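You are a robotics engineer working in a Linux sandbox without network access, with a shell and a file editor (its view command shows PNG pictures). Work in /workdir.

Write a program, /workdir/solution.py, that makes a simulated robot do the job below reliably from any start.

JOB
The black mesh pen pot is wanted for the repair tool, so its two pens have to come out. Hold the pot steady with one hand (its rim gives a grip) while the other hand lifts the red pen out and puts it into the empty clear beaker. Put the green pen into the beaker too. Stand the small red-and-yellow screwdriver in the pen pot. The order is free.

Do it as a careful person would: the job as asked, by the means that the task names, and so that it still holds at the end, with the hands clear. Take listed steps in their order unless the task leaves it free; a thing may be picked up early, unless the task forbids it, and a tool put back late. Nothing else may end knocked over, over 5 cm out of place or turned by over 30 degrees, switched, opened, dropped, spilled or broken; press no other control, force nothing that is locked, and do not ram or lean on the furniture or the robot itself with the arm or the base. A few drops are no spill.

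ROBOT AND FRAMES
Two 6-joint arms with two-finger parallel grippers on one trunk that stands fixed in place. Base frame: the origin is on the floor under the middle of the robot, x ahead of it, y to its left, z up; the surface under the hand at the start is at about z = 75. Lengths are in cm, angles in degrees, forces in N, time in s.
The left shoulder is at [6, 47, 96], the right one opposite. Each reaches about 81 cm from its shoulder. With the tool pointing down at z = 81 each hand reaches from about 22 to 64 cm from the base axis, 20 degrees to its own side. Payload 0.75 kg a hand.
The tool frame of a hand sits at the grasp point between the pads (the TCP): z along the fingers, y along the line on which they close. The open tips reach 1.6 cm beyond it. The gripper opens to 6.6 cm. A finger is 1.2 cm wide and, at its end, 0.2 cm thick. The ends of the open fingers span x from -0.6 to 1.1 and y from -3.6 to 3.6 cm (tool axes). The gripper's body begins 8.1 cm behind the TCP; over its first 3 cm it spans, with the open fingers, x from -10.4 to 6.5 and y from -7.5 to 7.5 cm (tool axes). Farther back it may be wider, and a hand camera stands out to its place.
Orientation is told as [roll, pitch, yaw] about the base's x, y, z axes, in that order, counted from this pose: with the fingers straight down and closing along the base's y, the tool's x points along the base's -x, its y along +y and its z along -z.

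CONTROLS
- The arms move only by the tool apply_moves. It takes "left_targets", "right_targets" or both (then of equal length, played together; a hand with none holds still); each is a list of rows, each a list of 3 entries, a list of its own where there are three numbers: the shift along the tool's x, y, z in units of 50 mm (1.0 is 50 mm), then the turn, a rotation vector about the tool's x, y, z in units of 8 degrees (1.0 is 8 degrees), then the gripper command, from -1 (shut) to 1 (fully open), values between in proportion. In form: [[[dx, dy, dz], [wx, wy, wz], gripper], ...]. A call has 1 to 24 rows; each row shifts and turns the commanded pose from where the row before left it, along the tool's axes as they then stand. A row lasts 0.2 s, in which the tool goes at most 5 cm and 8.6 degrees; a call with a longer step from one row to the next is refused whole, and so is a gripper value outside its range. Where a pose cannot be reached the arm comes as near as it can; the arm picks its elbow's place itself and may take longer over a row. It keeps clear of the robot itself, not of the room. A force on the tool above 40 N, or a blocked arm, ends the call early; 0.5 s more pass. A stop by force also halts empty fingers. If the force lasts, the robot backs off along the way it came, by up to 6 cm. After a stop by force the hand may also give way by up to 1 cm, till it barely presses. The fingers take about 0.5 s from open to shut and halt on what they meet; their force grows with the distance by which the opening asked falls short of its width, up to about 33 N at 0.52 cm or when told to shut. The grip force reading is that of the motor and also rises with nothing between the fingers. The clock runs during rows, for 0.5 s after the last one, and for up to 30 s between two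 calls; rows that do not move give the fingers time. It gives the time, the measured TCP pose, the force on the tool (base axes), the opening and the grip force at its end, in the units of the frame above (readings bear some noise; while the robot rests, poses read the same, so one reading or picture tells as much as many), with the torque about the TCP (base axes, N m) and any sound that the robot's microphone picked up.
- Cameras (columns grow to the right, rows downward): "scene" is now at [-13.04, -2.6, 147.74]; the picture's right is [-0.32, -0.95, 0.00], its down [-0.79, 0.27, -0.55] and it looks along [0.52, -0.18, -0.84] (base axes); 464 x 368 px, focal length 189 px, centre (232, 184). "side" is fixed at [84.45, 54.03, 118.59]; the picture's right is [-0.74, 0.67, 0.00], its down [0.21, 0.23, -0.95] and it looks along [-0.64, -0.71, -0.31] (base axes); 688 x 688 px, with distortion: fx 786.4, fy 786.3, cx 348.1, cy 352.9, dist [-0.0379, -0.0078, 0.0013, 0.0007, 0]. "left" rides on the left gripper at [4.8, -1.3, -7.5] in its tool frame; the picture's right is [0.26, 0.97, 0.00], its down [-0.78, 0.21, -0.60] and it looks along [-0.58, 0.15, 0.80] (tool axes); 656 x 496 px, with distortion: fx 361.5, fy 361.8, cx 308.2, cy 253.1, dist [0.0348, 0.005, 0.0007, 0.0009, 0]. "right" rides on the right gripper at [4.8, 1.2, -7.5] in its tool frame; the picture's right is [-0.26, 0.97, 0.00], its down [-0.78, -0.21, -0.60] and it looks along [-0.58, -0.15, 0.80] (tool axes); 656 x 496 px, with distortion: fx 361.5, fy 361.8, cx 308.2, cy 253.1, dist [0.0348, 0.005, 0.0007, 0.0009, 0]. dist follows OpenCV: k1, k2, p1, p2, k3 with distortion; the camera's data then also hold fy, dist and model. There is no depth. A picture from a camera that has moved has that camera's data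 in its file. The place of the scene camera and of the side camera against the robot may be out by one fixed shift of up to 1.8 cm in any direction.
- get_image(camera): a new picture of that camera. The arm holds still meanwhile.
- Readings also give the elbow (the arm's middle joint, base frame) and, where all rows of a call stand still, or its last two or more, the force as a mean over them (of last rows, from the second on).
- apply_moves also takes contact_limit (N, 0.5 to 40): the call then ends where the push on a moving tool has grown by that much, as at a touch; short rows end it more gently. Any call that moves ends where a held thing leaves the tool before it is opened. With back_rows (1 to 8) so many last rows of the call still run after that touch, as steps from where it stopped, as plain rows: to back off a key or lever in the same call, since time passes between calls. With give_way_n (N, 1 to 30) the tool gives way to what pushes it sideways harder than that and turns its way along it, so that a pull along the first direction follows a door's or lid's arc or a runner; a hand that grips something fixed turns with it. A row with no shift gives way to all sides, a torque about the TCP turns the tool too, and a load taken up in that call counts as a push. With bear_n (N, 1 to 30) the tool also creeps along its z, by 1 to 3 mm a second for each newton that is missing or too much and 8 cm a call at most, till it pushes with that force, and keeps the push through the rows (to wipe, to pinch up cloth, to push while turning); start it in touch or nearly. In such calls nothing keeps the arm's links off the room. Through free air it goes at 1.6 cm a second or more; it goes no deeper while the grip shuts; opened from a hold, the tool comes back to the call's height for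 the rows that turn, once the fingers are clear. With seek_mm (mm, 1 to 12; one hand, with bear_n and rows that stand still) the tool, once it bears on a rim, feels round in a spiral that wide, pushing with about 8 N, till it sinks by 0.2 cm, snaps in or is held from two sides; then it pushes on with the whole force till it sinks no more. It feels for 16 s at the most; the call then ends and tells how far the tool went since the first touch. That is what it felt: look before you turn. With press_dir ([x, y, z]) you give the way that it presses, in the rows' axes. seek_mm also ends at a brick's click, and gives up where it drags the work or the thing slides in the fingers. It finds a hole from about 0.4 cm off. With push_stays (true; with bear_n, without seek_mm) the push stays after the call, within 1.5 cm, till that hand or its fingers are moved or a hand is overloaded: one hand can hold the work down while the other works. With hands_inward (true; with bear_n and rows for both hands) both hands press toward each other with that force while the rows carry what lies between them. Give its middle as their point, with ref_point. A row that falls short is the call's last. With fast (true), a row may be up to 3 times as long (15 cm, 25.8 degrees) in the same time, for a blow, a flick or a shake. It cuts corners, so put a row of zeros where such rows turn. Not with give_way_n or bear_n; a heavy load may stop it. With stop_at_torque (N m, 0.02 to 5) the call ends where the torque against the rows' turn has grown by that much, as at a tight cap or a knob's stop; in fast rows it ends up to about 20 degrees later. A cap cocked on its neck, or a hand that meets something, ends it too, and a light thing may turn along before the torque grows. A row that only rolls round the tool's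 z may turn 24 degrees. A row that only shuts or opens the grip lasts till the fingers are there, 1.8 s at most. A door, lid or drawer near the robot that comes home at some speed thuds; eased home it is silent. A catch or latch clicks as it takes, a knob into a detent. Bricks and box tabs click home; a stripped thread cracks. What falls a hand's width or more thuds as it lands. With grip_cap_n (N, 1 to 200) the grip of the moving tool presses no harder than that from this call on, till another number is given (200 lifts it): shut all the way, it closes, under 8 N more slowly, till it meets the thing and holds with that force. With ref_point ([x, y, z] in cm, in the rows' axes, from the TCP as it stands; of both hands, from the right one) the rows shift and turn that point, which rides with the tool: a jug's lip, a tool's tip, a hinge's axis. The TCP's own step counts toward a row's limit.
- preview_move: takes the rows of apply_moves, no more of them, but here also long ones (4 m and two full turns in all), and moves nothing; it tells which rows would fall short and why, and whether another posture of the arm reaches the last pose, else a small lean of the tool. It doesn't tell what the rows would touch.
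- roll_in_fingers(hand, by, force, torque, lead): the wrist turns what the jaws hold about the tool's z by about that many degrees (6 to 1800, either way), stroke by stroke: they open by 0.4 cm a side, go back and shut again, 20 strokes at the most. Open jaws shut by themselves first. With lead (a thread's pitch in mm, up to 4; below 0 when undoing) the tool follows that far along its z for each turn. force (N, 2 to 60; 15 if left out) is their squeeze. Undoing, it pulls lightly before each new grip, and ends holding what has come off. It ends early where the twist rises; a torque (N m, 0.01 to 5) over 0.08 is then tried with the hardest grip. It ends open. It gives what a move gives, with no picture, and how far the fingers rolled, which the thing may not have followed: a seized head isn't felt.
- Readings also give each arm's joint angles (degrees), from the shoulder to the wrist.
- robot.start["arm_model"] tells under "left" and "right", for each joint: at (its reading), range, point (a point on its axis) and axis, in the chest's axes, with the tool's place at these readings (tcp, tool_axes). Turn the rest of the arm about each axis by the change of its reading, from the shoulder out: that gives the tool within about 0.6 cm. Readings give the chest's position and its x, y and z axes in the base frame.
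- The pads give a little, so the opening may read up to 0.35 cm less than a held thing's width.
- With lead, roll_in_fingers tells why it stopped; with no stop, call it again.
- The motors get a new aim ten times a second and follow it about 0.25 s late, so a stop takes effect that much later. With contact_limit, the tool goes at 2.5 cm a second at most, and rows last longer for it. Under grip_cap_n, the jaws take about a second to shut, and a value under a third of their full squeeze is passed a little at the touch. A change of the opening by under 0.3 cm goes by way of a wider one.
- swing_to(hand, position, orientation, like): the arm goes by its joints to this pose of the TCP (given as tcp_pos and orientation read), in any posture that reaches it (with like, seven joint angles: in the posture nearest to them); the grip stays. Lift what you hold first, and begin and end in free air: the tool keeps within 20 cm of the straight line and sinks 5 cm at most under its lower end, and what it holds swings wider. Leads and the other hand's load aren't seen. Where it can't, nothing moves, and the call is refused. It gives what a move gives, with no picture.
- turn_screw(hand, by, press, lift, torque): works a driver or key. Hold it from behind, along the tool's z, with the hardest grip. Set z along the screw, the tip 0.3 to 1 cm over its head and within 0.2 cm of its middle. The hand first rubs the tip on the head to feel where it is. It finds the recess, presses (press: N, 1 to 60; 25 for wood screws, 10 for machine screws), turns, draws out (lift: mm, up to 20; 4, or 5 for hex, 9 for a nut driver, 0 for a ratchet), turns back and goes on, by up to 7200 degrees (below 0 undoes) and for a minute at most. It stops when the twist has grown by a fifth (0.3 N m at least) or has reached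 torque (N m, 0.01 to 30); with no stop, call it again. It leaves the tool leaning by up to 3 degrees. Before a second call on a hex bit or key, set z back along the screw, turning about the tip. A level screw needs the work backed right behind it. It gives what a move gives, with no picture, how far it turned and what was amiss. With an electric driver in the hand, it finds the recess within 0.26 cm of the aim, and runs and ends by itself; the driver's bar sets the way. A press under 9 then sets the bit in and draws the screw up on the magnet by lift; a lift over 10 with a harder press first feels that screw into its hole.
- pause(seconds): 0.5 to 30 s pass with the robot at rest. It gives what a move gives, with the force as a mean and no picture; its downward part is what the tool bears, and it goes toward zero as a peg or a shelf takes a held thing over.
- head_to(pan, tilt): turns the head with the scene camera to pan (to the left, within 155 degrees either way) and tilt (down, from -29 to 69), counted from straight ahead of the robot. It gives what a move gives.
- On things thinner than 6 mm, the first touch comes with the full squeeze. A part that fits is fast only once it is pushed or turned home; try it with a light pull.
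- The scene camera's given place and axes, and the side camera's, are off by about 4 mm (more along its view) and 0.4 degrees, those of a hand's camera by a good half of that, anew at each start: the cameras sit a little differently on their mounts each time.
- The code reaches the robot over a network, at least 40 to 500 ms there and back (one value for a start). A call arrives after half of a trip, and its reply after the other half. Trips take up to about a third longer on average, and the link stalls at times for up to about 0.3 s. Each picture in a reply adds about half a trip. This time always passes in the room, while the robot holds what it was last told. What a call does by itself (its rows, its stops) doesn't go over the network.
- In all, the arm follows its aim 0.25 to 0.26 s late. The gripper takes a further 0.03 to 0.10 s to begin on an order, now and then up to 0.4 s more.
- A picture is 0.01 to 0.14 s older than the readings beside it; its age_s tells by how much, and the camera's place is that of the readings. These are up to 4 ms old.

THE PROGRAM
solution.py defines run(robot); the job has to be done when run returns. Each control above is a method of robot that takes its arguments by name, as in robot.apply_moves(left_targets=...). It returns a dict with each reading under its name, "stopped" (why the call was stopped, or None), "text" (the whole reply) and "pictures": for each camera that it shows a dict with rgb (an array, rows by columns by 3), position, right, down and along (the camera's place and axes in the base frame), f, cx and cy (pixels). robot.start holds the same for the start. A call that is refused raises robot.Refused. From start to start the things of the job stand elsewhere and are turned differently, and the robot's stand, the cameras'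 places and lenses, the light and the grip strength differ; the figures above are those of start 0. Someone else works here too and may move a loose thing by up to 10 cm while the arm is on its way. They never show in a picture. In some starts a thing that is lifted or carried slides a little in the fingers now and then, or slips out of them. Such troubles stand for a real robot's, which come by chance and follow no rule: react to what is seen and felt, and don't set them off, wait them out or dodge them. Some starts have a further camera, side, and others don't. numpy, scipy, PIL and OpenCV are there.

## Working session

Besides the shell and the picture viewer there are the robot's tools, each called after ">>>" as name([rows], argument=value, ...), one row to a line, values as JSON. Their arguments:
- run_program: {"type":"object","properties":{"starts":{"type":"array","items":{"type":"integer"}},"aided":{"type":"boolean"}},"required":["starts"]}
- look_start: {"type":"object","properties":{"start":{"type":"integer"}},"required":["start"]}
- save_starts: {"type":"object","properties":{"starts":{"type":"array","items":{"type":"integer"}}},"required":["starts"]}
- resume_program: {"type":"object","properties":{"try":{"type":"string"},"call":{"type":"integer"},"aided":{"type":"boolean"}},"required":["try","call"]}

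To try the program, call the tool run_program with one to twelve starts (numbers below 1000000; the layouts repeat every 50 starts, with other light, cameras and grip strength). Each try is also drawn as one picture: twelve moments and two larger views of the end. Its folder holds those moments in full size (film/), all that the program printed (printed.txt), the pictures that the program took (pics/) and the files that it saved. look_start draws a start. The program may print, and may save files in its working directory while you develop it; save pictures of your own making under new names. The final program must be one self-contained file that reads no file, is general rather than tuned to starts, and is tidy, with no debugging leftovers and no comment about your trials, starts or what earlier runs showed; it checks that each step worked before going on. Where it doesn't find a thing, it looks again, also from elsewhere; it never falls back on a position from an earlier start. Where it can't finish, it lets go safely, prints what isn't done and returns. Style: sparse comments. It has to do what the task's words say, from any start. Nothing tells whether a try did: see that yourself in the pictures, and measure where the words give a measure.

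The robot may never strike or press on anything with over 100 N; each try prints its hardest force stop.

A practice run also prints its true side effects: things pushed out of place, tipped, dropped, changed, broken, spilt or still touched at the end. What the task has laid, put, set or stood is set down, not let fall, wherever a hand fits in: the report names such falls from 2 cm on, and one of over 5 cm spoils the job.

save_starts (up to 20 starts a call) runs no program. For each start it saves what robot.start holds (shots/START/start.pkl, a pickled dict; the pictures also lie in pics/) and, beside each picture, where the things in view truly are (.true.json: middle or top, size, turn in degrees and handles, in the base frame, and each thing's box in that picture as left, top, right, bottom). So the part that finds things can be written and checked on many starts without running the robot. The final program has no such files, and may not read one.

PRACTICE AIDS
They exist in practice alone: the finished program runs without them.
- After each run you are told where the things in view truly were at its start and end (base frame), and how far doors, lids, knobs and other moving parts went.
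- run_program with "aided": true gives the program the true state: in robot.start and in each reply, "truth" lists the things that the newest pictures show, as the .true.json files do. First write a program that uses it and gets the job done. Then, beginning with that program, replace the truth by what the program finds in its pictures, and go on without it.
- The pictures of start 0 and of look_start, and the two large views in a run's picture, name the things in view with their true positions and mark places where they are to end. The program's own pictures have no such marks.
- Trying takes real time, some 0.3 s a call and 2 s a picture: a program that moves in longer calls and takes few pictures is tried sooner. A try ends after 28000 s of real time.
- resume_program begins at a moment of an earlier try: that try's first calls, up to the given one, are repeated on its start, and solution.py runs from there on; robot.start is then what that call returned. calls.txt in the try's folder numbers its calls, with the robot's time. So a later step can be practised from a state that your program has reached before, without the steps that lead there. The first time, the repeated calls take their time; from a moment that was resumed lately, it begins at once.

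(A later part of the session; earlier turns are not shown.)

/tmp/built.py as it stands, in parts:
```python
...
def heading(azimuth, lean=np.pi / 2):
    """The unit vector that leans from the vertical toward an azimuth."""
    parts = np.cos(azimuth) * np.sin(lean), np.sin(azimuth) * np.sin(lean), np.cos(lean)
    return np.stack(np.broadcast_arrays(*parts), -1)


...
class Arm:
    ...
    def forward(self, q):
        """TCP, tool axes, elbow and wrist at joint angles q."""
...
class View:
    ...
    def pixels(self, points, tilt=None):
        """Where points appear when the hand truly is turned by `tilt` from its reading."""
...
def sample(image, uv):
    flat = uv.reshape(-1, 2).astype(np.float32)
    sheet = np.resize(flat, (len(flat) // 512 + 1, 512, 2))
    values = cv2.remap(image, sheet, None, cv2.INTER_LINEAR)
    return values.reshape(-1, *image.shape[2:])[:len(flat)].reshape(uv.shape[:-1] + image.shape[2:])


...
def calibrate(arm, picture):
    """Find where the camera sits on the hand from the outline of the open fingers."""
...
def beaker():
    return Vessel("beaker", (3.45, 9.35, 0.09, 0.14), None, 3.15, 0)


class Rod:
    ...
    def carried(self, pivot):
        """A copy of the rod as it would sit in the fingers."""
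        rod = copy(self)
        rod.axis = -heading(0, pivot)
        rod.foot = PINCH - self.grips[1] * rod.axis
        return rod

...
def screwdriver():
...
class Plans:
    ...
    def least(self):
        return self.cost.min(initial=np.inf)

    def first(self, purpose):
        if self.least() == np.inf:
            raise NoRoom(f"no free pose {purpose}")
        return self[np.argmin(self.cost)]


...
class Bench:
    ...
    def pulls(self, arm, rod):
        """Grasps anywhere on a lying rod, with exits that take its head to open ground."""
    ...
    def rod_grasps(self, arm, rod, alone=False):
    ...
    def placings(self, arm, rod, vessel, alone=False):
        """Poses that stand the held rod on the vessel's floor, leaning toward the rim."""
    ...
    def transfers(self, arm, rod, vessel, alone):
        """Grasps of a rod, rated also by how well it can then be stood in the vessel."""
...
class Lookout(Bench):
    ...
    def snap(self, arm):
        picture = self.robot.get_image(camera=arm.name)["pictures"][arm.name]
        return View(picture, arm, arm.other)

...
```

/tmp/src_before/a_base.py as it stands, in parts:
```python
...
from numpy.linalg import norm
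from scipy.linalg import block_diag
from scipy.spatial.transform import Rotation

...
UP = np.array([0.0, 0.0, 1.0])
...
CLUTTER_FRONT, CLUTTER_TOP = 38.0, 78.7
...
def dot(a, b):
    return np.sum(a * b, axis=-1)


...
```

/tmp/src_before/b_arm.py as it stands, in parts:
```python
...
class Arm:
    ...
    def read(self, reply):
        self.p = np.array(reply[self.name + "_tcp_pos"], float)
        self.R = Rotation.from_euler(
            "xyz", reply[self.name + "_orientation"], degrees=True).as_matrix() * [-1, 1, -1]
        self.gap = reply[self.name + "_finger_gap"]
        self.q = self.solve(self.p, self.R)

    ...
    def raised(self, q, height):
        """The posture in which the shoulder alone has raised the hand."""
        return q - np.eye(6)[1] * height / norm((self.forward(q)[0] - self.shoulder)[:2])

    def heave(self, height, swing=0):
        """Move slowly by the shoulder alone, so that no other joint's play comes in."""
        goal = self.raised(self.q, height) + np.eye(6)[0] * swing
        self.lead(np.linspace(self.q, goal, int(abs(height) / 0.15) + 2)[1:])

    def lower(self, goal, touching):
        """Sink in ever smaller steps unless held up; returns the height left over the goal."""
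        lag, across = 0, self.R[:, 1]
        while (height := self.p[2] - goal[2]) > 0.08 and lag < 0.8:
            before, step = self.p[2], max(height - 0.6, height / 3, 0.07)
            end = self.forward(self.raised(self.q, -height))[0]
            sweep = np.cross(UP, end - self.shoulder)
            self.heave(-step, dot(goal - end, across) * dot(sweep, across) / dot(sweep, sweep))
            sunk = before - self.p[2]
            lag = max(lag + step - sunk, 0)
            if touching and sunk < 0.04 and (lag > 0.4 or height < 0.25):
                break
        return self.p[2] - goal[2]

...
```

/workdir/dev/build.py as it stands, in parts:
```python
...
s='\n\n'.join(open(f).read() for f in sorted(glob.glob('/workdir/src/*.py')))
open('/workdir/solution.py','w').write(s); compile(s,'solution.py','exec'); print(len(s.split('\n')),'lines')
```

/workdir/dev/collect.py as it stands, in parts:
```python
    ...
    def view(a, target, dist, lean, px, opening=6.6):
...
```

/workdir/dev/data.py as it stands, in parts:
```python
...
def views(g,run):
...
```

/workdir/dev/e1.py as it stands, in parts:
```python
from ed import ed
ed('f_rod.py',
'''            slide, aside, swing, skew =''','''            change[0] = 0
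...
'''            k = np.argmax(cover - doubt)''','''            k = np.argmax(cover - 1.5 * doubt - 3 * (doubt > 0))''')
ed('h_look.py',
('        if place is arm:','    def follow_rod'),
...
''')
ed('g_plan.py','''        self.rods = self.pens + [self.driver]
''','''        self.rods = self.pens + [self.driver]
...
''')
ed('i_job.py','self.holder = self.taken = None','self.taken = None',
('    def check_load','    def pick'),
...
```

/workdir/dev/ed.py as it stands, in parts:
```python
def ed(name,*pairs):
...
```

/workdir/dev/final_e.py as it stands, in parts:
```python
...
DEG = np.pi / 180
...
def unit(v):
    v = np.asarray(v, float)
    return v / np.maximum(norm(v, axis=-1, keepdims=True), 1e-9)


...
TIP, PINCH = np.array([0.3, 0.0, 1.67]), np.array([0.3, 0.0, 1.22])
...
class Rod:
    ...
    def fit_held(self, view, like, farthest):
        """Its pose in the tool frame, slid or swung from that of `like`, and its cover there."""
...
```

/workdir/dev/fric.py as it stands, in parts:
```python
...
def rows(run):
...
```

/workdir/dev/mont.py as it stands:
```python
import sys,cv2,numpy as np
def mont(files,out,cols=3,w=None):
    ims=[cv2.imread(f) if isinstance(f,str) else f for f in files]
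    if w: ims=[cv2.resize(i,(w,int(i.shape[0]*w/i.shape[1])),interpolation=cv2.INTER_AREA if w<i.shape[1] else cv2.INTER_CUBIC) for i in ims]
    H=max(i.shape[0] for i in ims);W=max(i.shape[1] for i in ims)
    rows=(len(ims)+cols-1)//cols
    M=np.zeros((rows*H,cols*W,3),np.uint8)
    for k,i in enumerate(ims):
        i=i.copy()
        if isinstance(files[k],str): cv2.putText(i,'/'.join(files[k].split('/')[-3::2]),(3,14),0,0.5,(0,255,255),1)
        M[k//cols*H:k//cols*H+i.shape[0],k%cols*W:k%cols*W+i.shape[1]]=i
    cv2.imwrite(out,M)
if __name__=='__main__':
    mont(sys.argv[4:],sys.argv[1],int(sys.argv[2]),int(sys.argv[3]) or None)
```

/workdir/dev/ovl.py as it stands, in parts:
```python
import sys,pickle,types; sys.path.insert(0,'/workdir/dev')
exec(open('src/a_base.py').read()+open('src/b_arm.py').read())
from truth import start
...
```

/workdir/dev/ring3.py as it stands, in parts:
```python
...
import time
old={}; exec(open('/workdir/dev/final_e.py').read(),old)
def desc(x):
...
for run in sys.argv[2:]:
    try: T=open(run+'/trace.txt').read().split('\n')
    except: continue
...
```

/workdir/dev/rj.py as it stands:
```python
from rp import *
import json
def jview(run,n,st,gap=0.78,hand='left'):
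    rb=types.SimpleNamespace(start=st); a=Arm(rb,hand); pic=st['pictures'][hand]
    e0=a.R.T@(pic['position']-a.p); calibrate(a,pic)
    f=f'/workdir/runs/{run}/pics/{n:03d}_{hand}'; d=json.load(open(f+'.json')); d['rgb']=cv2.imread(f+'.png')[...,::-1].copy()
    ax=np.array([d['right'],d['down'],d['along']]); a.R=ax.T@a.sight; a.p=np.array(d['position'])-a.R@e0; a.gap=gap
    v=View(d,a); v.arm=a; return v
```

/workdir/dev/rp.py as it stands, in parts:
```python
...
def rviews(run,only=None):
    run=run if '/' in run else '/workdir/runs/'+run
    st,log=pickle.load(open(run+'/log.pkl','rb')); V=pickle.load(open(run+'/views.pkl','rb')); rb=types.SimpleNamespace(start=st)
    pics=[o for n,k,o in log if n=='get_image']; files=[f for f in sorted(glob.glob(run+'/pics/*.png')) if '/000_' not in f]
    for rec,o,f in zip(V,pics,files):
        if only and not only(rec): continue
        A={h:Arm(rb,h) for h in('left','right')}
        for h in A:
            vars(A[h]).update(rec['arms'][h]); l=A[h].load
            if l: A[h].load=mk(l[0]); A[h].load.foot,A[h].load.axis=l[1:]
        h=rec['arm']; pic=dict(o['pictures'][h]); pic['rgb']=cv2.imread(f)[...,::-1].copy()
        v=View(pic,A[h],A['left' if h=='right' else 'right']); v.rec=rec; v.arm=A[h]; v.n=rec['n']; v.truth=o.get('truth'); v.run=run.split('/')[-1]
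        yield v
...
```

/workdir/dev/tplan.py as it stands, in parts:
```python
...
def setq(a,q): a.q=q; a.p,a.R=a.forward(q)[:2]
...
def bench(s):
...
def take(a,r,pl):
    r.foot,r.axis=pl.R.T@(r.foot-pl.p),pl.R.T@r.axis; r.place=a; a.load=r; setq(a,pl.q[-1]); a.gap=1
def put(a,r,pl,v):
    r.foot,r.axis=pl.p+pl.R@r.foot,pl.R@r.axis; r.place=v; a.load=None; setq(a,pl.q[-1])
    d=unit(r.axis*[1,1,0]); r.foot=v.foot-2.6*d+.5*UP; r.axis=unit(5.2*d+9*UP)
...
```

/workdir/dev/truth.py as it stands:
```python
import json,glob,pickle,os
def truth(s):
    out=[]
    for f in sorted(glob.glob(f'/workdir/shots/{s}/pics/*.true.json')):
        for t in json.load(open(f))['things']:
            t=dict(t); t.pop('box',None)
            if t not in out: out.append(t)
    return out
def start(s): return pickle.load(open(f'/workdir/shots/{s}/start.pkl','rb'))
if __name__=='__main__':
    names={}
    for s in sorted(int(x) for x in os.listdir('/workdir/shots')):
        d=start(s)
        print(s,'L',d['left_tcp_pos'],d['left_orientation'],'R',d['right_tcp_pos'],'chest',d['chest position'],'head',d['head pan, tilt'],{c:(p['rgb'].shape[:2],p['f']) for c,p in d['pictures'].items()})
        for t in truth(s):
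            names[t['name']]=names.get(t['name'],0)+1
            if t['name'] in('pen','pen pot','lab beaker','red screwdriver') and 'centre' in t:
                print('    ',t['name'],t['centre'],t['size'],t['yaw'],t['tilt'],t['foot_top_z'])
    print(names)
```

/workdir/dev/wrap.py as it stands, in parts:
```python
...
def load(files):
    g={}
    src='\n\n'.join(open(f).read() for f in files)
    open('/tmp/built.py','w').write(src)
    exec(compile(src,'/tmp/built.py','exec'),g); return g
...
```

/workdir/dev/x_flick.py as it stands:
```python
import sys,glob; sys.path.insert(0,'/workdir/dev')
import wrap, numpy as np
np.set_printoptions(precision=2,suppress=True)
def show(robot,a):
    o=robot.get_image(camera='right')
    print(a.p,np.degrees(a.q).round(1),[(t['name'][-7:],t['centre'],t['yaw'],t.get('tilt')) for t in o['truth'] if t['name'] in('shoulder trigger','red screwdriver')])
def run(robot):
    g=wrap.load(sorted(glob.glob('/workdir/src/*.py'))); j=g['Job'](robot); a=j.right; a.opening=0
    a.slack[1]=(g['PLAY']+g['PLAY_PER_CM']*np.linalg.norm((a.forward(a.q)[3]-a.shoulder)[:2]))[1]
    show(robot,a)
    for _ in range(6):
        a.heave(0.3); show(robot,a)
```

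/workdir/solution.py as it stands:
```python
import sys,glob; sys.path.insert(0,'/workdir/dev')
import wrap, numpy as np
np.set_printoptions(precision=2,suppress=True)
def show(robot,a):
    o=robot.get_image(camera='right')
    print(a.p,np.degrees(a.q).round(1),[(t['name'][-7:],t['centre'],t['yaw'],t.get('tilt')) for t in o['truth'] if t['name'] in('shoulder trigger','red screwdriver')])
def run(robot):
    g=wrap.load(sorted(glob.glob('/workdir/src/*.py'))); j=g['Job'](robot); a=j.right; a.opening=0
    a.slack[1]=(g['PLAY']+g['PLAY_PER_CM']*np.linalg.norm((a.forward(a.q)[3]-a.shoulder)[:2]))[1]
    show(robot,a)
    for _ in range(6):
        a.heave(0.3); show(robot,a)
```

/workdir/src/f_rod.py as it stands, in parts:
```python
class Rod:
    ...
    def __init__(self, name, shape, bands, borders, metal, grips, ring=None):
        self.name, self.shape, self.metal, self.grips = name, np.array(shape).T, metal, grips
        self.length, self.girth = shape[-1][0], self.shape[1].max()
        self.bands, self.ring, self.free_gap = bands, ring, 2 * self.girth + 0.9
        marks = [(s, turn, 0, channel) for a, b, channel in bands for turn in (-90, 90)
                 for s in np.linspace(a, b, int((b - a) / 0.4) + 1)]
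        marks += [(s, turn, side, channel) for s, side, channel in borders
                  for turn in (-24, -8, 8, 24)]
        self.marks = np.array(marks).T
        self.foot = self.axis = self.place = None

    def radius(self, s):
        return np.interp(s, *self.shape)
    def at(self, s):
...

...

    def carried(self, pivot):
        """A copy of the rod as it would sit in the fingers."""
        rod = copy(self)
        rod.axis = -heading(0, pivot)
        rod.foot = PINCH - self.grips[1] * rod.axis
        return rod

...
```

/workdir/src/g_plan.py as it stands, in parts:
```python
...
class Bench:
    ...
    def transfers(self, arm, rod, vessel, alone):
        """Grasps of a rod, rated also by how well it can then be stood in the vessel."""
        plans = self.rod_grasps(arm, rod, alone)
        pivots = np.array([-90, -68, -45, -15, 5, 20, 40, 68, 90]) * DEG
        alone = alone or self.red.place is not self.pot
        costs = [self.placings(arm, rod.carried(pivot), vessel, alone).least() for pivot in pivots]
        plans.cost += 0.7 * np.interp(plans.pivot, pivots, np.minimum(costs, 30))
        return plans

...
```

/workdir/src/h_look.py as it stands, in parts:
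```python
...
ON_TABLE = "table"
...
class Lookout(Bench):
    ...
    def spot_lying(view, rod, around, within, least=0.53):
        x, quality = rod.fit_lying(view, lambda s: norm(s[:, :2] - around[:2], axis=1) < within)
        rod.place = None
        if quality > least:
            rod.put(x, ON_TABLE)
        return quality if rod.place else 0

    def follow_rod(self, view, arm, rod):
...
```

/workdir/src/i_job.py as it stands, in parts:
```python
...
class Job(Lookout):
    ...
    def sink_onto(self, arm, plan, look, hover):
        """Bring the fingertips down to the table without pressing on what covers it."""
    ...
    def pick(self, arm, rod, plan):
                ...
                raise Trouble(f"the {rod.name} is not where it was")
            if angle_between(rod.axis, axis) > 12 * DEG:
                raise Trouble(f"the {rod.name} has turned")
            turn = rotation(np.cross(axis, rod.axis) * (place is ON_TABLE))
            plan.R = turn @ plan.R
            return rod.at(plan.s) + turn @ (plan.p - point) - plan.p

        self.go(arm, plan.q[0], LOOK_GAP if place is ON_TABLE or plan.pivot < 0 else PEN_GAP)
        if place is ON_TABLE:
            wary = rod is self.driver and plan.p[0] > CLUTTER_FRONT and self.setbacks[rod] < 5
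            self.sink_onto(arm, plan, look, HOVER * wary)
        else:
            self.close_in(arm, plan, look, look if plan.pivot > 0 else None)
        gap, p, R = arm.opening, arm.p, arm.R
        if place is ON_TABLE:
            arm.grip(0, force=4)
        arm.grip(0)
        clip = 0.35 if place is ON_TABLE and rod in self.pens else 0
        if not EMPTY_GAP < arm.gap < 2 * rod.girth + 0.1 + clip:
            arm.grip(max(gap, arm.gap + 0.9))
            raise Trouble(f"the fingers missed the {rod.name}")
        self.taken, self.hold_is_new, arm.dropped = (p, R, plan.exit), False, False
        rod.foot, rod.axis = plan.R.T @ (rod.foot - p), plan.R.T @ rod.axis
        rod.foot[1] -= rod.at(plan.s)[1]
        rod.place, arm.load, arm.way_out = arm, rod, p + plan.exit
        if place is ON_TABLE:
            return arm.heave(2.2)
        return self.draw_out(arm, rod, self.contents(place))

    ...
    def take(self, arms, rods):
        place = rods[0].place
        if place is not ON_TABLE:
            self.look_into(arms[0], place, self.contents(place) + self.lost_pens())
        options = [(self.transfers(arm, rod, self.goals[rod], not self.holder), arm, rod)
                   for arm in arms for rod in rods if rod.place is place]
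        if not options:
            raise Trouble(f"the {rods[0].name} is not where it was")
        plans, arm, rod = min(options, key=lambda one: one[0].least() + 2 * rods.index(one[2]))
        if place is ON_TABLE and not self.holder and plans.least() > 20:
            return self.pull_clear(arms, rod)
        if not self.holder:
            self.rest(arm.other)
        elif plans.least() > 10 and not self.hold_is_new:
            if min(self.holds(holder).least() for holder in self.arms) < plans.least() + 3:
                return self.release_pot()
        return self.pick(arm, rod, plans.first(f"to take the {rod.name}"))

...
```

```bash
cd /workdir; python - <<'E'
s=open('dev/x_flick.py').read()
s=s[:s.index('    show(robot,a)\n    for')]+'    a.heave(2.2); show(robot,a)\n'
open('solution.py','w').write(s)
E
sed -n 1,17p src/b_arm.py
```

```text
# ---------------------------------------------------------------- arms

# Spheres (x, y, z, radius) in the tool frame: camera housing, hand camera, wrist and rail.
HAND_BODY = np.array(
    [[x, y, z, 1.9] for x, z in ((-9.2, -11.2), (-7.2, -12.2)) for y in (-1, 1)]
    + [[-4.7, 0, -12.8, 1.7], [5.3, -1.3, -8.1, 1.1], [5.3, 1.3, -8.1, 1.1]]
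    + [[-0.4, 0, -12, 3.2], [0, 0, -16, 3.2], [0, 0, -20, 3.6]]
    + [[0, y, -9.2, 2.0] for y in np.linspace(-6.1, 6.1, 6)]
    + [[x, y, -10.2, 1.3] for x in (-2, 2) for y in (-3, 3)])
FINGER = np.array([
    [0.3, 0.2, 1.1, 0.65], [0.2, 0.4, 0.1, 0.85], [0.1, 0.8, -1.2, 1.15], [-0.9, 1.3, -2.8, 1.1],
    [0.8, 1.3, -2.8, 1.1], [-1.4, 1.7, -4.8, 1.5], [1.4, 1.7, -4.8, 1.5], [0, 1.7, -6.8, 2.1]])
FOREARM, HOUSING, FINGERS_AND_LOAD = slice(0, 7), slice(11, 15), slice(11 + len(HAND_BODY), None)
TIP, PINCH = np.array([0.3, 0.0, 1.67]), np.array([0.3, 0.0, 1.22])
# How far friction lets each joint trail its command, and what each cm of outreach adds.
PLAY = np.array([0.03, 0.3, 0.3, 0.2, 0.2, 0.1]) * DEG
PLAY_PER_CM = np.array([0, 0.016, 0, 0, 0, 0]) * DEG
```

>>> resume_program(try="075_start460", call=141, aided=true)

```text
start 460: the program ran to its end; ended at 265 s after 2 calls; force stops 0; side effects: screwdriver is still touched; picture: runs/081_start460/film.png
truly, at the start (base frame, cm): pen pot middle [26.5, -4.2, 79.9], turned 63.0 degrees; pen middle [27.6, -3.9, 81.4], turned 64.0 degrees; pen middle [25.9, -3.1, 81.4], turned 60.0 degrees; red screwdriver middle [58.1, -12.2, 75.7], turned -151.0 degrees; pen pot top [26.5, -4.2, 75.4], turned 63.0 degrees; lab beaker middle [25.5, 11.6, 79.7], turned 15.0 degrees; thumb stick middle [47.6, -2.0, 78.2], turned to -0.0 degrees (shut 0.0, open 20.0); thumb stick middle [53.7, 1.1, 78.3], turned to -0.0 degrees (shut 0.0, open 20.0); ribbon cable middle [50.4, -4.3, 77.7], turned to 0.1 degrees (shut 0.0, open 50.0); opened gamepad middle [51.6, -1.6, 76.6], turned -90.0 degrees; worn battery pack middle [46.8, -4.4, 75.3], turned -34.0 degrees; ribbon loop middle [52.1, -5.3, 78.1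], turned to -0.0 degrees (shut 0.0, open 50.0); pair of tweezers middle [48.2, -19.9, 75.5], turned -134.0 degrees; tweezer leg middle [47.8, -21.1, 75.5], turned to -0.0 degrees (shut 0.0, open 4.0); flex tail middle [57.3, -2.4, 78.4], turned to -0.0 degrees (shut 0.0, open 50.0); flex contact pad middle [54.6, -7.6, 78.3], turned to 1.5 degrees (shut 0.0, open 50.0)
truly, at the end (base frame, cm): pen pot middle [26.4, -3.6, 79.9], turned 68.0 degrees; pen middle [26.2, 12.2, 81.6], turned 29.0 degrees; pen middle [27.4, 11.3, 81.9], turned 43.0 degrees; red screwdriver middle [58.7, -11.7, 78.0], turned -151.0 degrees; pen pot top [26.4, -3.6, 75.4], turned 68.0 degrees; swivel cap middle [53.5, -14.6, 77.9], turned to 0.7 degrees (shut 0.0, open 360.0); tiny spring middle [51.9, -13.1, 75.1], turned -90.0 degrees; flex contact pad middle [54.6, -7.6, 78.3], turned to 1.5 degrees (shut 0.0, open 50.0); inner frame middle [54.3, -19.3, 75.7], turned -123.0 degrees; hinge pin middle [58.6, -10.1, 75.1], turned -109.0 degrees; shoulder trigger middle [61.7, -11.3, 75.7], turned -94.0 degrees; ribbon loop middle [52.1, -5.3, 78.1], turned to -0.0 degrees (shut 0.0, open 50.0); small button middle [62.2, -17.3, 75.3], turned -90.0 degrees; torn rubber dome middle [63.2, -13.5, 75.3], turned -90.0 degrees; flex cable middle [57.7, -4.8, 78.1], turned to -0.0 degrees (shut 0.0, open 50.0); key board middle [55.6, -4.1, 77.2], turned -90.0 degrees
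truly, parts that move: thumb stick turns from 0 (shut) to 20 (open) degrees: -0 at the start, -0 to -0 on the way, -0 at the end; thumb stick turns from 0 (shut) to 20 (open) degrees: -0 at the start, -0 to -0 on the way, -0 at the end; ribbon cable turns from 0 (shut) to 50 (open) degrees: 0.1 at the start, 0.1 to 0.1 on the way, 0.1 at the end; ribbon loop turns from 0 (shut) to 50 (open) degrees: -0 at the start, -0 to -0 on the way, -0 at the end; tweezer leg turns from 0 (shut) to 4 (open) degrees: -0 at the start, -0 to -0 on the way, -0 at the end; flex tail turns from 0 (shut) to 50 (open) degrees: -0 at the start, -0 to -0 on the way, -0 at the end; flex contact pad turns from 0 (shut) to 50 (open) degrees: 1.5 at the start, 1.5 to 1.5 on the way, 1.5 at the end; swivel cap turns from 0 (shut) to 360 (open) degrees: -0 at the start, -0.5 to 0.7 on the way, 0.7 at the end
[ 54.99 -14.45  79.23] [34.6 46.  73.  -4.3 41.  10. ] [('wdriver', [58.7, -11.7, 78.0], -151.0, 2), ('trigger', [61.7, -11.3, 75.7], -94.0, 3)]
```

```bash
cd /workdir/dev; cat tpull.py; cat > t458.py <<'E'
from rp import *
import time
st,_=pickle.load(open('/workdir/runs/074_start411/log.pkl','rb')); j=Job(types.SimpleNamespace(start=st))
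for a in j.arms:
    calibrate(a,st['pictures'][a.name]); w=-20*np.sign(a.shoulder[1]); a.q=np.array([w,-8,88,0,92,w])*DEG; a.p,a.R=a.forward(a.q)[:2]
j.pot.foot=np.array([25.1,-5.8,75.]); j.beaker.foot=np.array([37.9,13,75.])
g_=j.pens[1]; g_.axis=heading(-128*DEG,22*DEG); g_.foot=np.array([36.7,11.6,82])-7.1*g_.axis; g_.place=j.beaker
r=j.red; r.axis=heading(113*DEG); r.foot=np.array([33.1,-18.3,75.5])-7.1*r.axis; r.place=ON_TABLE
for a in j.arms:
    print(a.name,[(pv,round(j.placings(a,r.carried(pv*DEG),j.beaker,True).least(),1)) for pv in (-90,-80,-68,-56,-45,40,54,68,80,90)])
    t=time.time(); P=j.transfers(a,r,j.beaker,True); print(' transfer',P.least(),P.least()<99 and P.first('').pivot/DEG,time.time()-t)
    P=j.rod_grasps(a,r,True); ok=np.isfinite(P.cost); print(' grasps',[(pv,round(P.cost[abs(P.pivot/DEG-pv)<5].min(initial=np.inf),1)) for pv in (-85,-75,-65,-55,-45,45,55,65,75,85)])
    P=j.pulls(a,r); print(' pull',P.least(),P.least()<99 and P.first('').exit)
E
python t458.py | sed 's/np.float64//g'
```

```text
exec(open('tplan.py').read().split('def take(')[0])
rng=np.random.default_rng(1); rows=[]
for s in range(0,40,2):
    B=bench(s)
    for a in (B.left,B.right):
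        w=-20*np.sign(a.shoulder[1]); setq(a,np.array([w,-8,88,0,92,w])*DEG)
    for k in range(5):
        r=B.pens[0] if k<3 else B.driver
        for x in B.rods: x.place='table'
        while 1:
            c=B.pot.foot+rng.uniform(-.1,1.1)*(B.beaker.foot-B.pot.foot)*(r is not B.driver)+rng.normal(0,6,3)*[1,1,0]+.5*UP
            r.axis=heading(rng.uniform(0,6.3)); r.foot=c-r.length/2*r.axis; P=r.at(np.linspace(0,r.length,30))
            if P[:,0].min()>17.5 and P[:,0].max()<42 and all(norm((P-v.foot)[:,:2],axis=1).min()>v.radius+.45 for v in B.vessels): break
        n=min(B.rod_grasps(a,r,True).least() for a in (B.left,B.right)); p=after=np.nan
        if n>14:
            t=time.time(); pl=min((B.pulls(a,r) for a in (B.left,B.right)),key=lambda x:x.least()); p=pl.least()
            hd=min(norm((r.at(r.grips[1])-v.foot)[:2])-v.radius for v in B.vessels); c0=c[:2].round()
            if p<np.inf:
                pl=pl.first(''); r.foot=r.foot+pl.exit*[1,1,0]; after=min(B.rod_grasps(a,r,True).least() for a in (B.left,B.right))
            print(s,r.name[:3],c0,'az%.0f'%np.degrees(np.arctan2(r.axis[1],r.axis[0])),'hd %.1f'%hd,'n %.1f pull %.1f after %.1f'%(n,p,after),*(['s %.1f pv %.0f'%(pl.s,pl.pivot/DEG),pl.exit[:2].round()] if p<np.inf else []),'%.1fs'%(time.time()-t))
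        rows.append((n,p,after))
R=np.array(rows); print(np.histogram(np.minimum(R[:,0],99),[0,5,8,11,14,20,98,100]))
left [(-90, (3.6)), (-80, (2.8)), (-68, (2.3)), (-56, (2.1)), (-45, (2.1)), (40, (2.0)), (54, (2.2)), (68, (2.3)), (80, (2.8)), (90, (3.2))]
 transfer inf False 2.2218754291534424
 grasps [(-85, (inf)), (-75, (inf)), (-65, (inf)), (-55, (inf)), (-45, (inf)), (45, (inf)), (55, (inf)), (65, (inf)), (75, (inf)), (85, (inf))]
 pull inf False
right [(-90, (5.1)), (-80, (3.8)), (-68, (3.0)), (-56, (2.5)), (-45, (2.4)), (40, (2.4)), (54, (2.6)), (68, (2.8)), (80, (3.2)), (90, (4.3))]
 transfer 8.27225125255343 89.90205697557734 1.4079217910766602
 grasps [(-85, (5.0)), (-75, (7.0)), (-65, (inf)), (-55, (inf)), (-45, (inf)), (45, (inf)), (55, (inf)), (65, (inf)), (75, (inf)), (85, (5.2))]
 pull 0.2757784177309072 [  0.9  -12.59   2.  ]
```

```bash
cd /workdir; P=runs/075_start458/pics; python dev/mont.py /tmp/m1.png 4 480 $P/137_right.png $P/143_right.png $P/149_right.png $P/160_right.png $P/216_right.png $P/272_right.png $P/326_right.png $P/187_left.png
```

```text
(no output)
```

>>> save_starts(starts=[458])

```text
shots/458: start.pkl, pics/000_scene.true.json, pics/000_right.true.json, pics/000_left.true.json, pics/000_side.true.json
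```

View /tmp/m1.png

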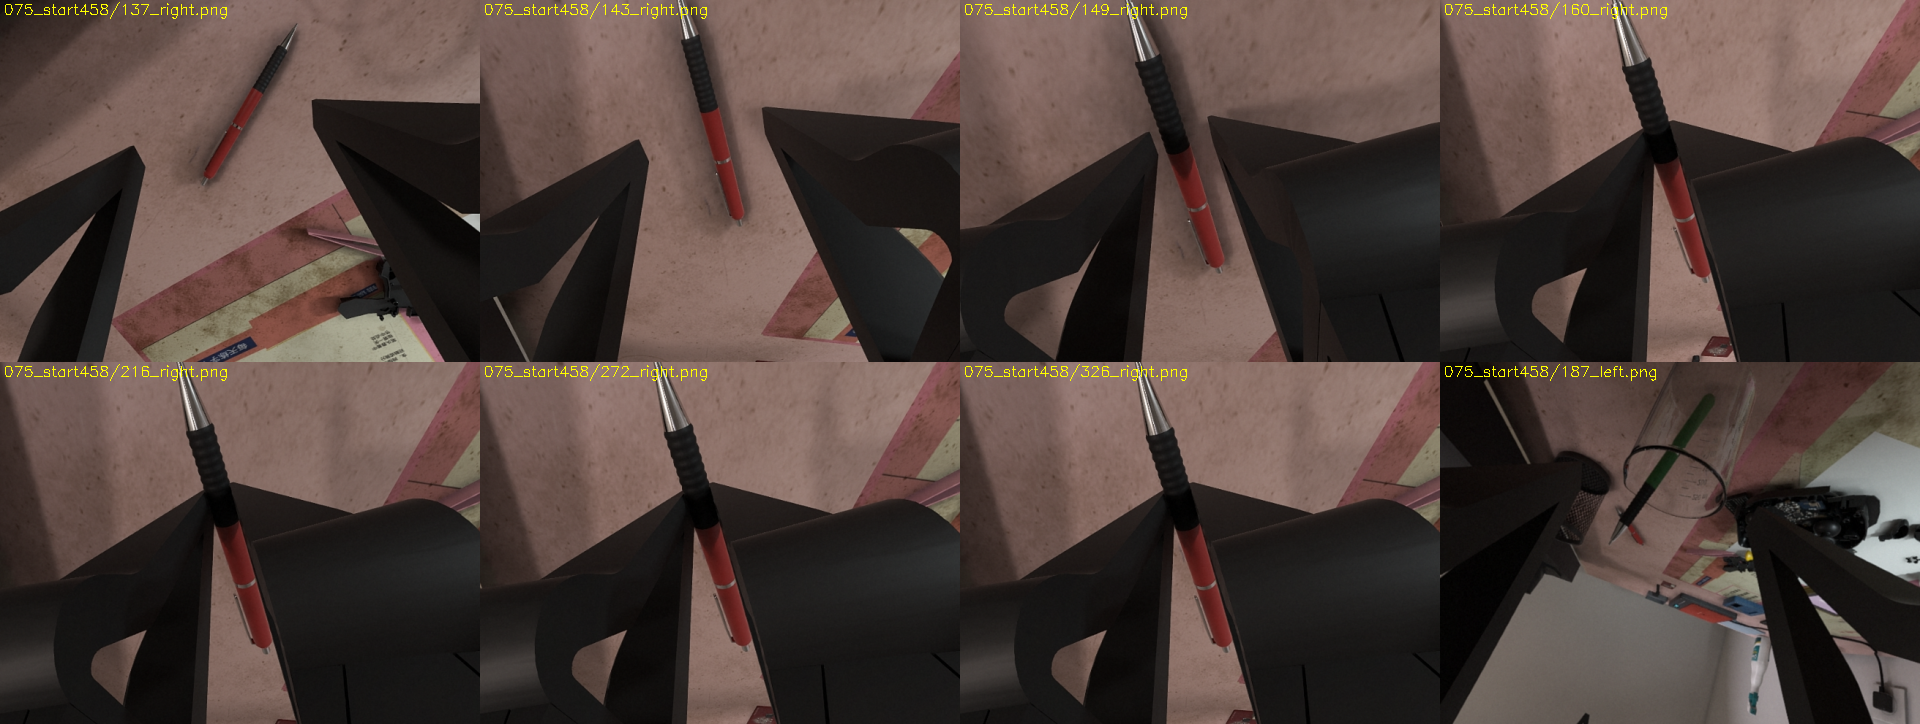

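```bash
cd /workdir/dev; cat > t458b.py <<'E'
exec(open('t458.py').read().split('for a in j.arms:\n    print')[0].replace("st,_=pickle.load(open('/workdir/runs/074_start411/log.pkl','rb'))","st=pickle.load(open('/workdir/shots/458/start.pkl','rb'))"))
from rj import jview
old={}; exec(open('/workdir/dev/final_e.py').read(),old)
def desc(x):
    a=unit(x[3:]-x[:3]); return np.array([(PINCH-x[:3])@a,np.arctan2(-a[0],-a[2])/DEG,np.arcsin(a[1])/DEG])
for n0,n in ((149,160),(206,216),(260,272),(316,326),(370,379),(423,432)):
    v0=jview('075_start458',n0,st,2.2,'right'); v=jview('075_start458',n,st,0.84,'right')
    pv=np.arctan2(-v0.R[:,0]@r.axis,-v0.R[:,2]@r.axis); 
    for s in (10.5,):
        h=r.carried(pv); h.foot=PINCH-s*h.axis
        x,q=h.fit_held(v,h,12.6); xo,qo=old['Rod'].fit_held(h,v,h,12.6); print(n,'pv %.0f'%(pv/DEG),'new',desc(x),int(q),'old',desc(xo),int(qo))
for pv in (-90,-80,80,90,95):
    o=[]
    for s in (9.2,9.8,10.4,11,11.6,12.2):
        h=r.carried(pv*DEG); h.foot=PINCH-s*h.axis; o.append(j.placings(j.right,h,j.beaker,True).least())
    print(pv,np.array(o))
E
python t458b.py
```

```text
160 pv -87 new [  9.35 -86.2    0.24] 163 old [  9.28 -85.36   0.08] 163
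216 pv -91 new [  9.39 -89.57   0.13] 175 old [  9.4  -89.81   0.19] 175
272 pv -89 new [  9.41 -88.19   0.32] 168 old [  9.42 -93.21  -0.76] 169
326 pv -89 new [  9.58 -87.91   0.31] 168 old [  9.53 -87.75   0.25] 168
379 pv -91 new [  9.19 -88.64   0.06] 178 old [  9.26 -89.06   0.22] 178
432 pv -90 new [  9.41 -89.47   0.17] 174 old [  9.51 -89.43   0.51] 174
-90 [ inf  inf 9.72 7.02 6.54 5.49]
-80 [ inf 6.87 4.87 4.04 4.28 3.71]
80 [5.68 3.98 3.63 3.44 3.59 3.3 ]
90 [ inf 6.11 5.11 4.52 4.43 4.7 ]
95 [ inf 8.73 6.35 6.33 6.62 5.66]
```

```bash
cd /workdir/dev; sed -n 1,22p tplan.py; python - <<'E'
from ed import ed
ed('a_base.py','from scipy.linalg import block_diag\n','from scipy.interpolate import interpn\nfrom scipy.linalg import block_diag\n')
ed('f_rod.py','''    def carried(self, pivot):''','''    def carried(self, pivot, s):''','PINCH - self.grips[1] * rod.axis','PINCH - s * rod.axis',
'''    def carried(''','''    def free_side(self, view):
        """The level direction across a lying rod that leads away from dark things by its foot."""
        across = unit(np.cross(UP, self.axis))
        beside = np.linspace(0.5, 1.5, 6)[:, None, None] * across
        left, right = (sample(view.maps[DARK], view.pixels(self.at(np.linspace(0, 3, 7)) + shift))
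                       for shift in (beside, -beside))
        return across * np.clip(np.mean(right - left) / TINT[DARK], -1, 1)

    def carried(''')
ed('g_plan.py','''        alone = alone or self.red.place is not self.pot
        costs = [self.placings(arm, rod.carried(pivot), vessel, alone).least() for pivot in pivots]
        plans.cost += 0.7 * np.interp(plans.pivot, pivots, np.minimum(costs, 30))
''','''        grips = np.linspace(*rod.grips, 3)
        alone = alone or self.red.place is not self.pot
        costs = [[self.placings(arm, rod.carried(pivot, s), vessel, alone).least() for s in grips]
                 for pivot in pivots]
        plans.cost += 0.7 * interpn((pivots, grips), np.minimum(costs, 30), (plans.pivot, plans.s))
''')
ed('b_arm.py','''    def heave(self, height, swing=0):
        """Move slowly by the shoulder alone, so that no other joint's play comes in."""
        goal = self.raised(self.q, height) + np.eye(6)[0] * swing
''','''    def heave(self, height, aside=0):
        """Move slowly by the shoulder alone, so that no other joint's play comes in."""
        goal, sweep = self.raised(self.q, height), np.cross(UP, self.p - self.shoulder)
        goal[0] += dot(aside, sweep) / dot(sweep, sweep)
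''','''            sweep = np.cross(UP, end - self.shoulder)
            self.heave(-step, dot(goal - end, across) * dot(sweep, across) / dot(sweep, sweep))
''','''            self.heave(-step, dot(goal - end, across) * across)
''')
ed('i_job.py','''        if place is ON_TABLE:
            wary = rod is self.driver and plan.p[0] > CLUTTER_FRONT and self.setbacks[rod] < 5
            self.sink_onto(''','''        wary = rod is self.driver and plan.p[0] > CLUTTER_FRONT and self.setbacks[rod] < 5
        free_side = rod.free_side(self.snap(arm)) if wary else 0
        plan.p = plan.p + 0.06 * free_side
        if place is ON_TABLE:
            self.sink_onto(''','''            return arm.heave(2.2)
''','''            arm.heave(0.4, 0.3 * free_side)
            return arm.heave(1.8, 0.3 * free_side)
''')
E
cat gripshift.py
```

```text
from data import *
from truth import start,truth
import os
g=wrap.load(sorted(glob.glob('/workdir/src/[a-g]_*.py'))); globals().update(g)
import time
TOUCHING=int(os.environ.get('T',0))
def setq(a,q): a.q=q; a.p,a.R=a.forward(q)[:2]
def touch(B):
    a,b=B.pens; m=(a.at(11.2)+b.at(11.2))/2; d=unit(a.at(11.2)-b.at(11.2)); o=unit((m-B.pot.foot)*[1,1,0]); m=m+o*(3.12-norm((m-B.pot.foot)[:2]))
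    a.axis=unit(m+.46*d-a.foot); b.axis=unit(m-.46*d-b.foot)
def bench(s):
    st=start(s); T=truth(s); B=Bench(types.SimpleNamespace(start=st))
    for a in(B.left,B.right): calibrate(a,st['pictures'][a.name])
    for v,n in((B.pot,'pen pot'),(B.beaker,'lab beaker')): v.foot=np.r_[true(T,n)[0]['centre'][:2],75]
    pens=true(T,'pen'); a=ax(pens[0]); pens.sort(key=lambda t:np.cross(a,t['centre'])[2])
    for r,t in zip(B.pens,pens): r.axis=ax(t); r.foot=t['centre']-7.1*r.axis; r.place=B.pot
    t=true(T,'red screwdriver')[0]; r=B.driver; r.axis=ax(t); r.foot=t['centre']-5.1*r.axis; r.place='table'
    if TOUCHING==2: touch(B)
    return B
def take(a,r,pl):
    r.foot,r.axis=pl.R.T@(r.foot-pl.p),pl.R.T@r.axis; r.place=a; a.load=r; setq(a,pl.q[-1]); a.gap=1
def put(a,r,pl,v):
import pickle,glob,sys,numpy as np
def th(o):
    T=o.get('truth') or []
    T=T['things'] if isinstance(T,dict) and 'things' in T else T if isinstance(T,list) else [x for w in T.values() for x in w]
    return {x['name']:x for x in T}
for run in sorted(sum((glob.glob('runs/'+a) for a in sys.argv[1:]),[])):
    try: st,log=pickle.load(open(run+'/log.pkl','rb'))
    except Exception: continue
    last={}; out=[]; pend=None
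    for n,k,o in log:
        if n=='apply_moves' and 'grip_cap_n' in k and 'right_targets' in k and k['right_targets'][-1][2]==-1 and o['right_tcp_pos'][2]<79 and pend is None: pend=dict(last),o['right_orientation']
        if n=='get_image':
            T=th(o)
            if pend and 'swivel cap' in T and 'swivel cap' in pend[0]:
                a=pend[0]; d=np.subtract(T['swivel cap']['centre'],a['swivel cap']['centre'])@[-.485,.875,0]
                t='shoulder trigger'; tt=(T[t]['yaw']-a[t]['yaw'],T[t]['tilt']-a[t]['tilt']) if t in T and t in a else ()
                out.append('%s%+.2f y%+d %s|'%('P' if abs(pend[1][2])>90 else 'N',d,T['red screwdriver']['yaw']-a['red screwdriver']['yaw'],'/'.join('%d'%x for x in tt))); pend=None
            last.update(T)
    print(run[5:],*out)
```

```bash
cd /workdir/dev; cat > tside.py <<'E'
from rp import *
o=[]
for run in sorted(glob.glob('/workdir/runs/0[67]*')):
    if not glob.glob(run+'/views.pkl'): continue
    N=[int(l.split()[0]) for l in open(run+'/trace.txt') if 'pick right screwdriver' in l or 'pick left screwdriver' in l]
    for n in N:
        for v in rviews(run,lambda r:r['n']>n):
            f=[f for f in v.rec['fits'] if f[0]=='screwdriver']
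            if f:
                r=screwdriver(); r.put(f[0][1],None); o.append(r.free_side(v)@np.cross(UP,r.axis))
            break
print(np.array(o))
E
python tside.py
cat > trelay.py <<'E'
exec(open('tplan.py').read().split('def take(')[0])
rng=np.random.default_rng(int(sys.argv[1])); rows=[]
for s in range(int(sys.argv[1]),40,2):
    B=bench(s); A=(B.left,B.right)
    for a in A:
        w=-20*np.sign(a.shoulder[1]); setq(a,np.array([w,-8,88,0,92,w])*DEG)
    for k in range(2):
        r,o=B.pens; az=rng.uniform(0,6.3); o.foot=B.beaker.foot-2.5*heading(az)+.4*UP; o.axis=unit(5.2*heading(az)+9*UP); o.place=B.beaker; r.place='table'
        while 1:
            c=B.pot.foot+rng.choice([0,rng.uniform(0,1)])*(B.beaker.foot-B.pot.foot)+rng.normal(0,9,3)*[1,1,0]+.5*UP
            r.axis=heading(rng.uniform(0,6.3)); r.foot=c-r.length/2*r.axis; P=r.at(np.linspace(0,r.length,30))
            if P[:,0].min()>17.5 and P[:,0].max()<44 and all(norm((P-v.foot)[:,:2],axis=1).min()>v.radius+.45 for v in B.vessels): break
        log=[]; ok=False
        for it in range(4):
            pl,a=min(((B.transfers(a,r,B.beaker,True),a) for a in A),key=lambda x:x[0].least()); log.append('%s%.0f'%(a.name[0],pl.least()))
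            if pl.least()<=20:
                p=pl.first(''); e=[B.placings(a,r.carried(p.pivot+d*np.sign(p.pivot),p.s-ds),B.beaker).least() for d,ds in((0,0),(3*DEG,.25))]
                log.append('s%.1f pv%.0f place %.0f %.0f'%(p.s,p.pivot/DEG,*e)); ok=e[1]<99; break
            pl=min((B.pulls(a,r) for a in A),key=lambda x:x.least())
            if pl.least()==np.inf: log.append('no pull'); break
            p=pl.first(''); r.foot=r.foot+p.exit*[1,1,0]; log.append('pull %s'%p.exit[:2].round())
        rows.append(ok)
        if not ok or it: print(s,'OK ' if ok else 'BAD',c[:2].round(),'az%.0f'%np.degrees(np.arctan2(r.axis[1],r.axis[0])),'beaker',B.beaker.foot[:2].round(),*log,flush=True)
print(sum(rows),len(rows))
E
export OMP_NUM_THREADS=1 OPENBLAS_NUM_THREADS=1; time (python trelay.py 0 > /tmp/a.txt & python trelay.py 1 > /tmp/b.txt; wait); cat /tmp/a.txt /tmp/b.txt
```

```text
[ 0.    0.   -1.    0.    0.    0.    0.   -1.   -0.81 -1.   -1.   -0.7  -1.   -0.05  0.    0.   -0.03 -1.   -0.05 -0.84 -1.    0.    0.   -0.91 -0.02  0.    0.    0.    0.    0.    0.    0.    0.
 -0.65  0.   -1.    0.   -1.   -1.   -1.    0.    0.   -1.   -1.   -0.78 -1.    0.   -1.   -0.18 -1.   -1.   -1.   -1.   -0.77 -1.    0.   -0.16  0.    0.   -1.    1.    0.   -1.   -1.   -0.78  0.
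 -1.   -1.   -1.    0.  ]
0 OK  [33. -3.] az-118 beaker [33. 10.] linf pull [ 1. -3.] r6 s10.6 pv70 place 4 4
2 OK  [ 24. -15.] az-151 beaker [31.  7.] linf pull [ 5. -4.] r7 s11.3 pv89 place 5 5
2 OK  [34. 16.] az-63 beaker [31.  7.] linf pull [-2. 11.] l4 s10.6 pv67 place 3 4
6 OK  [29. -9.] az-56 beaker [25.  6.] linf pull [5. 1.] r5 s11.8 pv65 place 3 4
8 BAD [28.  7.] az-14 beaker [38. 13.] l20 s10.0 pv-87 place 7 inf
10 BAD [23.  6.] az-48 beaker [26. 12.] linf no pull
10 BAD [23.  0.] az70 beaker [26. 12.] linf no pull
14 BAD [19. -6.] az-91 beaker [30. 10.] linf no pull
14 OK  [ 31. -21.] az-154 beaker [30. 10.] linf pull [  0. -15.] r10 s11.8 pv-90 place 5 7
16 BAD [19.  4.] az101 beaker [24. 22.] linf no pull
24 BAD [ 23. -22.] az-109 beaker [30. 10.] r20 s10.0 pv-87 place 10 inf
30 OK  [ 30. -13.] az159 beaker [26.  8.] linf pull [  1. -15.] r7 s10.2 pv-68 place 4 5
34 OK  [ 28. -13.] az137 beaker [26.  8.] linf pull [ 4. -9.] r6 s10.7 pv-58 place 4 4
36 BAD [ 18. -19.] az87 beaker [23.  9.] linf no pull
33 40
1 OK  [ 24. -12.] az-129 beaker [33. 26.] r27 pull [ 8. -1.] r15 s11.0 pv-74 place 6 7
3 OK  [ 25. -20.] az-176 beaker [34. 25.] r21 pull [ 6. -6.] r15 s10.8 pv-72 place 6 8
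5 OK  [22. -3.] az-117 beaker [38. 17.] linf pull [ 7. 13.] l6 s10.8 pv78 place 4 4
7 OK  [27. -7.] az-164 beaker [23. 18.] linf pull [2. 3.] linf pull [1. 3.] r23 pull [0. 1.] l9 s10.8 pv82 place 4 5
9 OK  [21. -7.] az113 beaker [32. 14.] linf pull [  5. -15.] r8 s10.7 pv87 place 5 6
13 OK  [35.  6.] az67 beaker [31. 16.] linf pull [  1. -14.] r8 s10.7 pv90 place 7 10
19 OK  [35.  8.] az-149 beaker [31. 13.] linf pull [-3. -3.] l10 s11.5 pv-54 place 3 3
19 OK  [ 31. -17.] az132 beaker [31. 13.] r28 pull [ 0. -7.] r6 s10.8 pv81 place 4 4
21 OK  [26. -6.] az98 beaker [26. 23.] linf pull [  3. -14.] l6 s10.7 pv-53 place 3 3
21 BAD [27. 11.] az46 beaker [26. 23.] l18 s10.2 pv-90 place 7 inf
25 OK  [29. -5.] az172 beaker [28. 16.] linf pull [2. 2.] r9 s9.6 pv-55 place 4 4
29 OK  [27.  0.] az-40 beaker [38. -6.] linf pull [ 6. 14.] l5 s10.3 pv68 place 3 4
33 OK  [24.  4.] az64 beaker [33. 12.] l26 pull [-1. -6.] l8 s9.5 pv-68 place 4 6
35 BAD [ 36. -12.] az122 beaker [34.  6.] linf pull [-2.  7.] linf pull [ 1. -1.] linf pull [-1.  1.] linf pull [-1. -0.]
35 OK  [ 35. -13.] az-150 beaker [34.  6.] linf pull [-3. -8.] r7 s11.0 pv87 place 4 5
38 40
real	9m24.664s
user	14m57.073s
sys	2m16.711s
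```

```bash
cd /workdir/dev; grep -h "pick .* screwdriver cost" ../runs/0[67]*/trace.txt | awk '{print $6}' | sort -n | tr '\n' ' '; python - <<'E'
from ed import ed
src=open('../src/f_rod.py').read(); a=src.index('    def free_side'); b=src.index('    def carried(')
ed('f_rod.py',src[a:b],'''    def note_free_side(self, view):
        """See which way across the lying rod leads away from dark things beside its foot."""
        across = unit(np.cross(UP, self.axis))
        offsets = np.outer([1, -1], np.linspace(0.5, 1.5, 6))[..., None, None] * across
        uv = view.pixels(self.at(np.linspace(0, 3, 7)) + offsets)
        if sample(view.free, uv).all():
            left, right = sample(view.maps[DARK], uv).mean((1, 2))
            self.free_side = across * np.clip((right - left) / TINT[DARK], -1, 1)

''','''        self.foot = self.axis = self.place = None
''','''        self.foot = self.axis = self.place = None
        self.free_side = np.zeros(3)
''')
ed('h_look.py','''            rod.put(x, ON_TABLE)
''','''            rod.put(x, ON_TABLE)
            rod.note_free_side(view)
''')
ed('i_job.py','''        free_side = rod.free_side(self.snap(arm)) if wary else 0
        plan.p = plan.p + 0.06 * free_side
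        if place is ON_TABLE:
''','''        free_side = rod.free_side * wary
        if place is ON_TABLE:
            plan.p = plan.p + 0.06 * free_side
''','plans.least() > 20:','plans.least() > 15 + self.setbacks[rod]:')
E
cat > tside.py <<'E'
from rp import *
o=[]
for run in sorted(glob.glob('/workdir/runs/0[67]*')):
    if not glob.glob(run+'/views.pkl'): continue
    N=[int(l.split()[0]) for l in open(run+'/trace.txt') if 'pick right screwdriver' in l or 'pick left screwdriver' in l]
    for n in N[:1]:
        r=screwdriver()
        for v in rviews(run,lambda r:n-4<r['n']<=n):
            f=[f for f in v.rec['fits'] if f[0]=='screwdriver']
            if f: r.put(f[0][1],None); r.note_free_side(v)
        if r.axis is not None: o.append(r.free_side@np.cross(UP,r.axis))
print(np.array(o))
E
python tside.py; cp sol_dev.py ../solution.py
```

```text
0.1 0.1 0.6 0.9 2.2 2.5 2.6 2.7 2.7 2.8 2.8 2.8 2.9 2.9 3.0 3.1 3.1 3.1 3.2 3.5 3.7 3.7 3.7 3.8 3.8 3.8 3.8 3.8 4.0 4.0 4.0 4.0 4.0 4.0 4.0 4.0 4.1 4.1 4.1 4.1 4.1 4.1 4.1 4.1 4.1 4.1 4.1 4.2 4.2 4.2 4.4 4.4 4.4 4.6 4.6 4.7 4.9 5.3 6.0 6.8 7.3 7.4 7.5 7.8 8.2 8.4 8.6 9.5 11.3 25.9 [-1. -1. -1. -1. -1. -1. -1. -1. -1. -1. -1. -1. -1. -1. -1. -1. -1. -1. -1. -1. -1. -1. -1. -1. -1. -1. -1. -1. -1. -1. -1. -1. -1. -1. -1. -1. -1. -1. -1. -1. -1. -1. -1. -1. -1. -1. -1. -1. -1.]
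```

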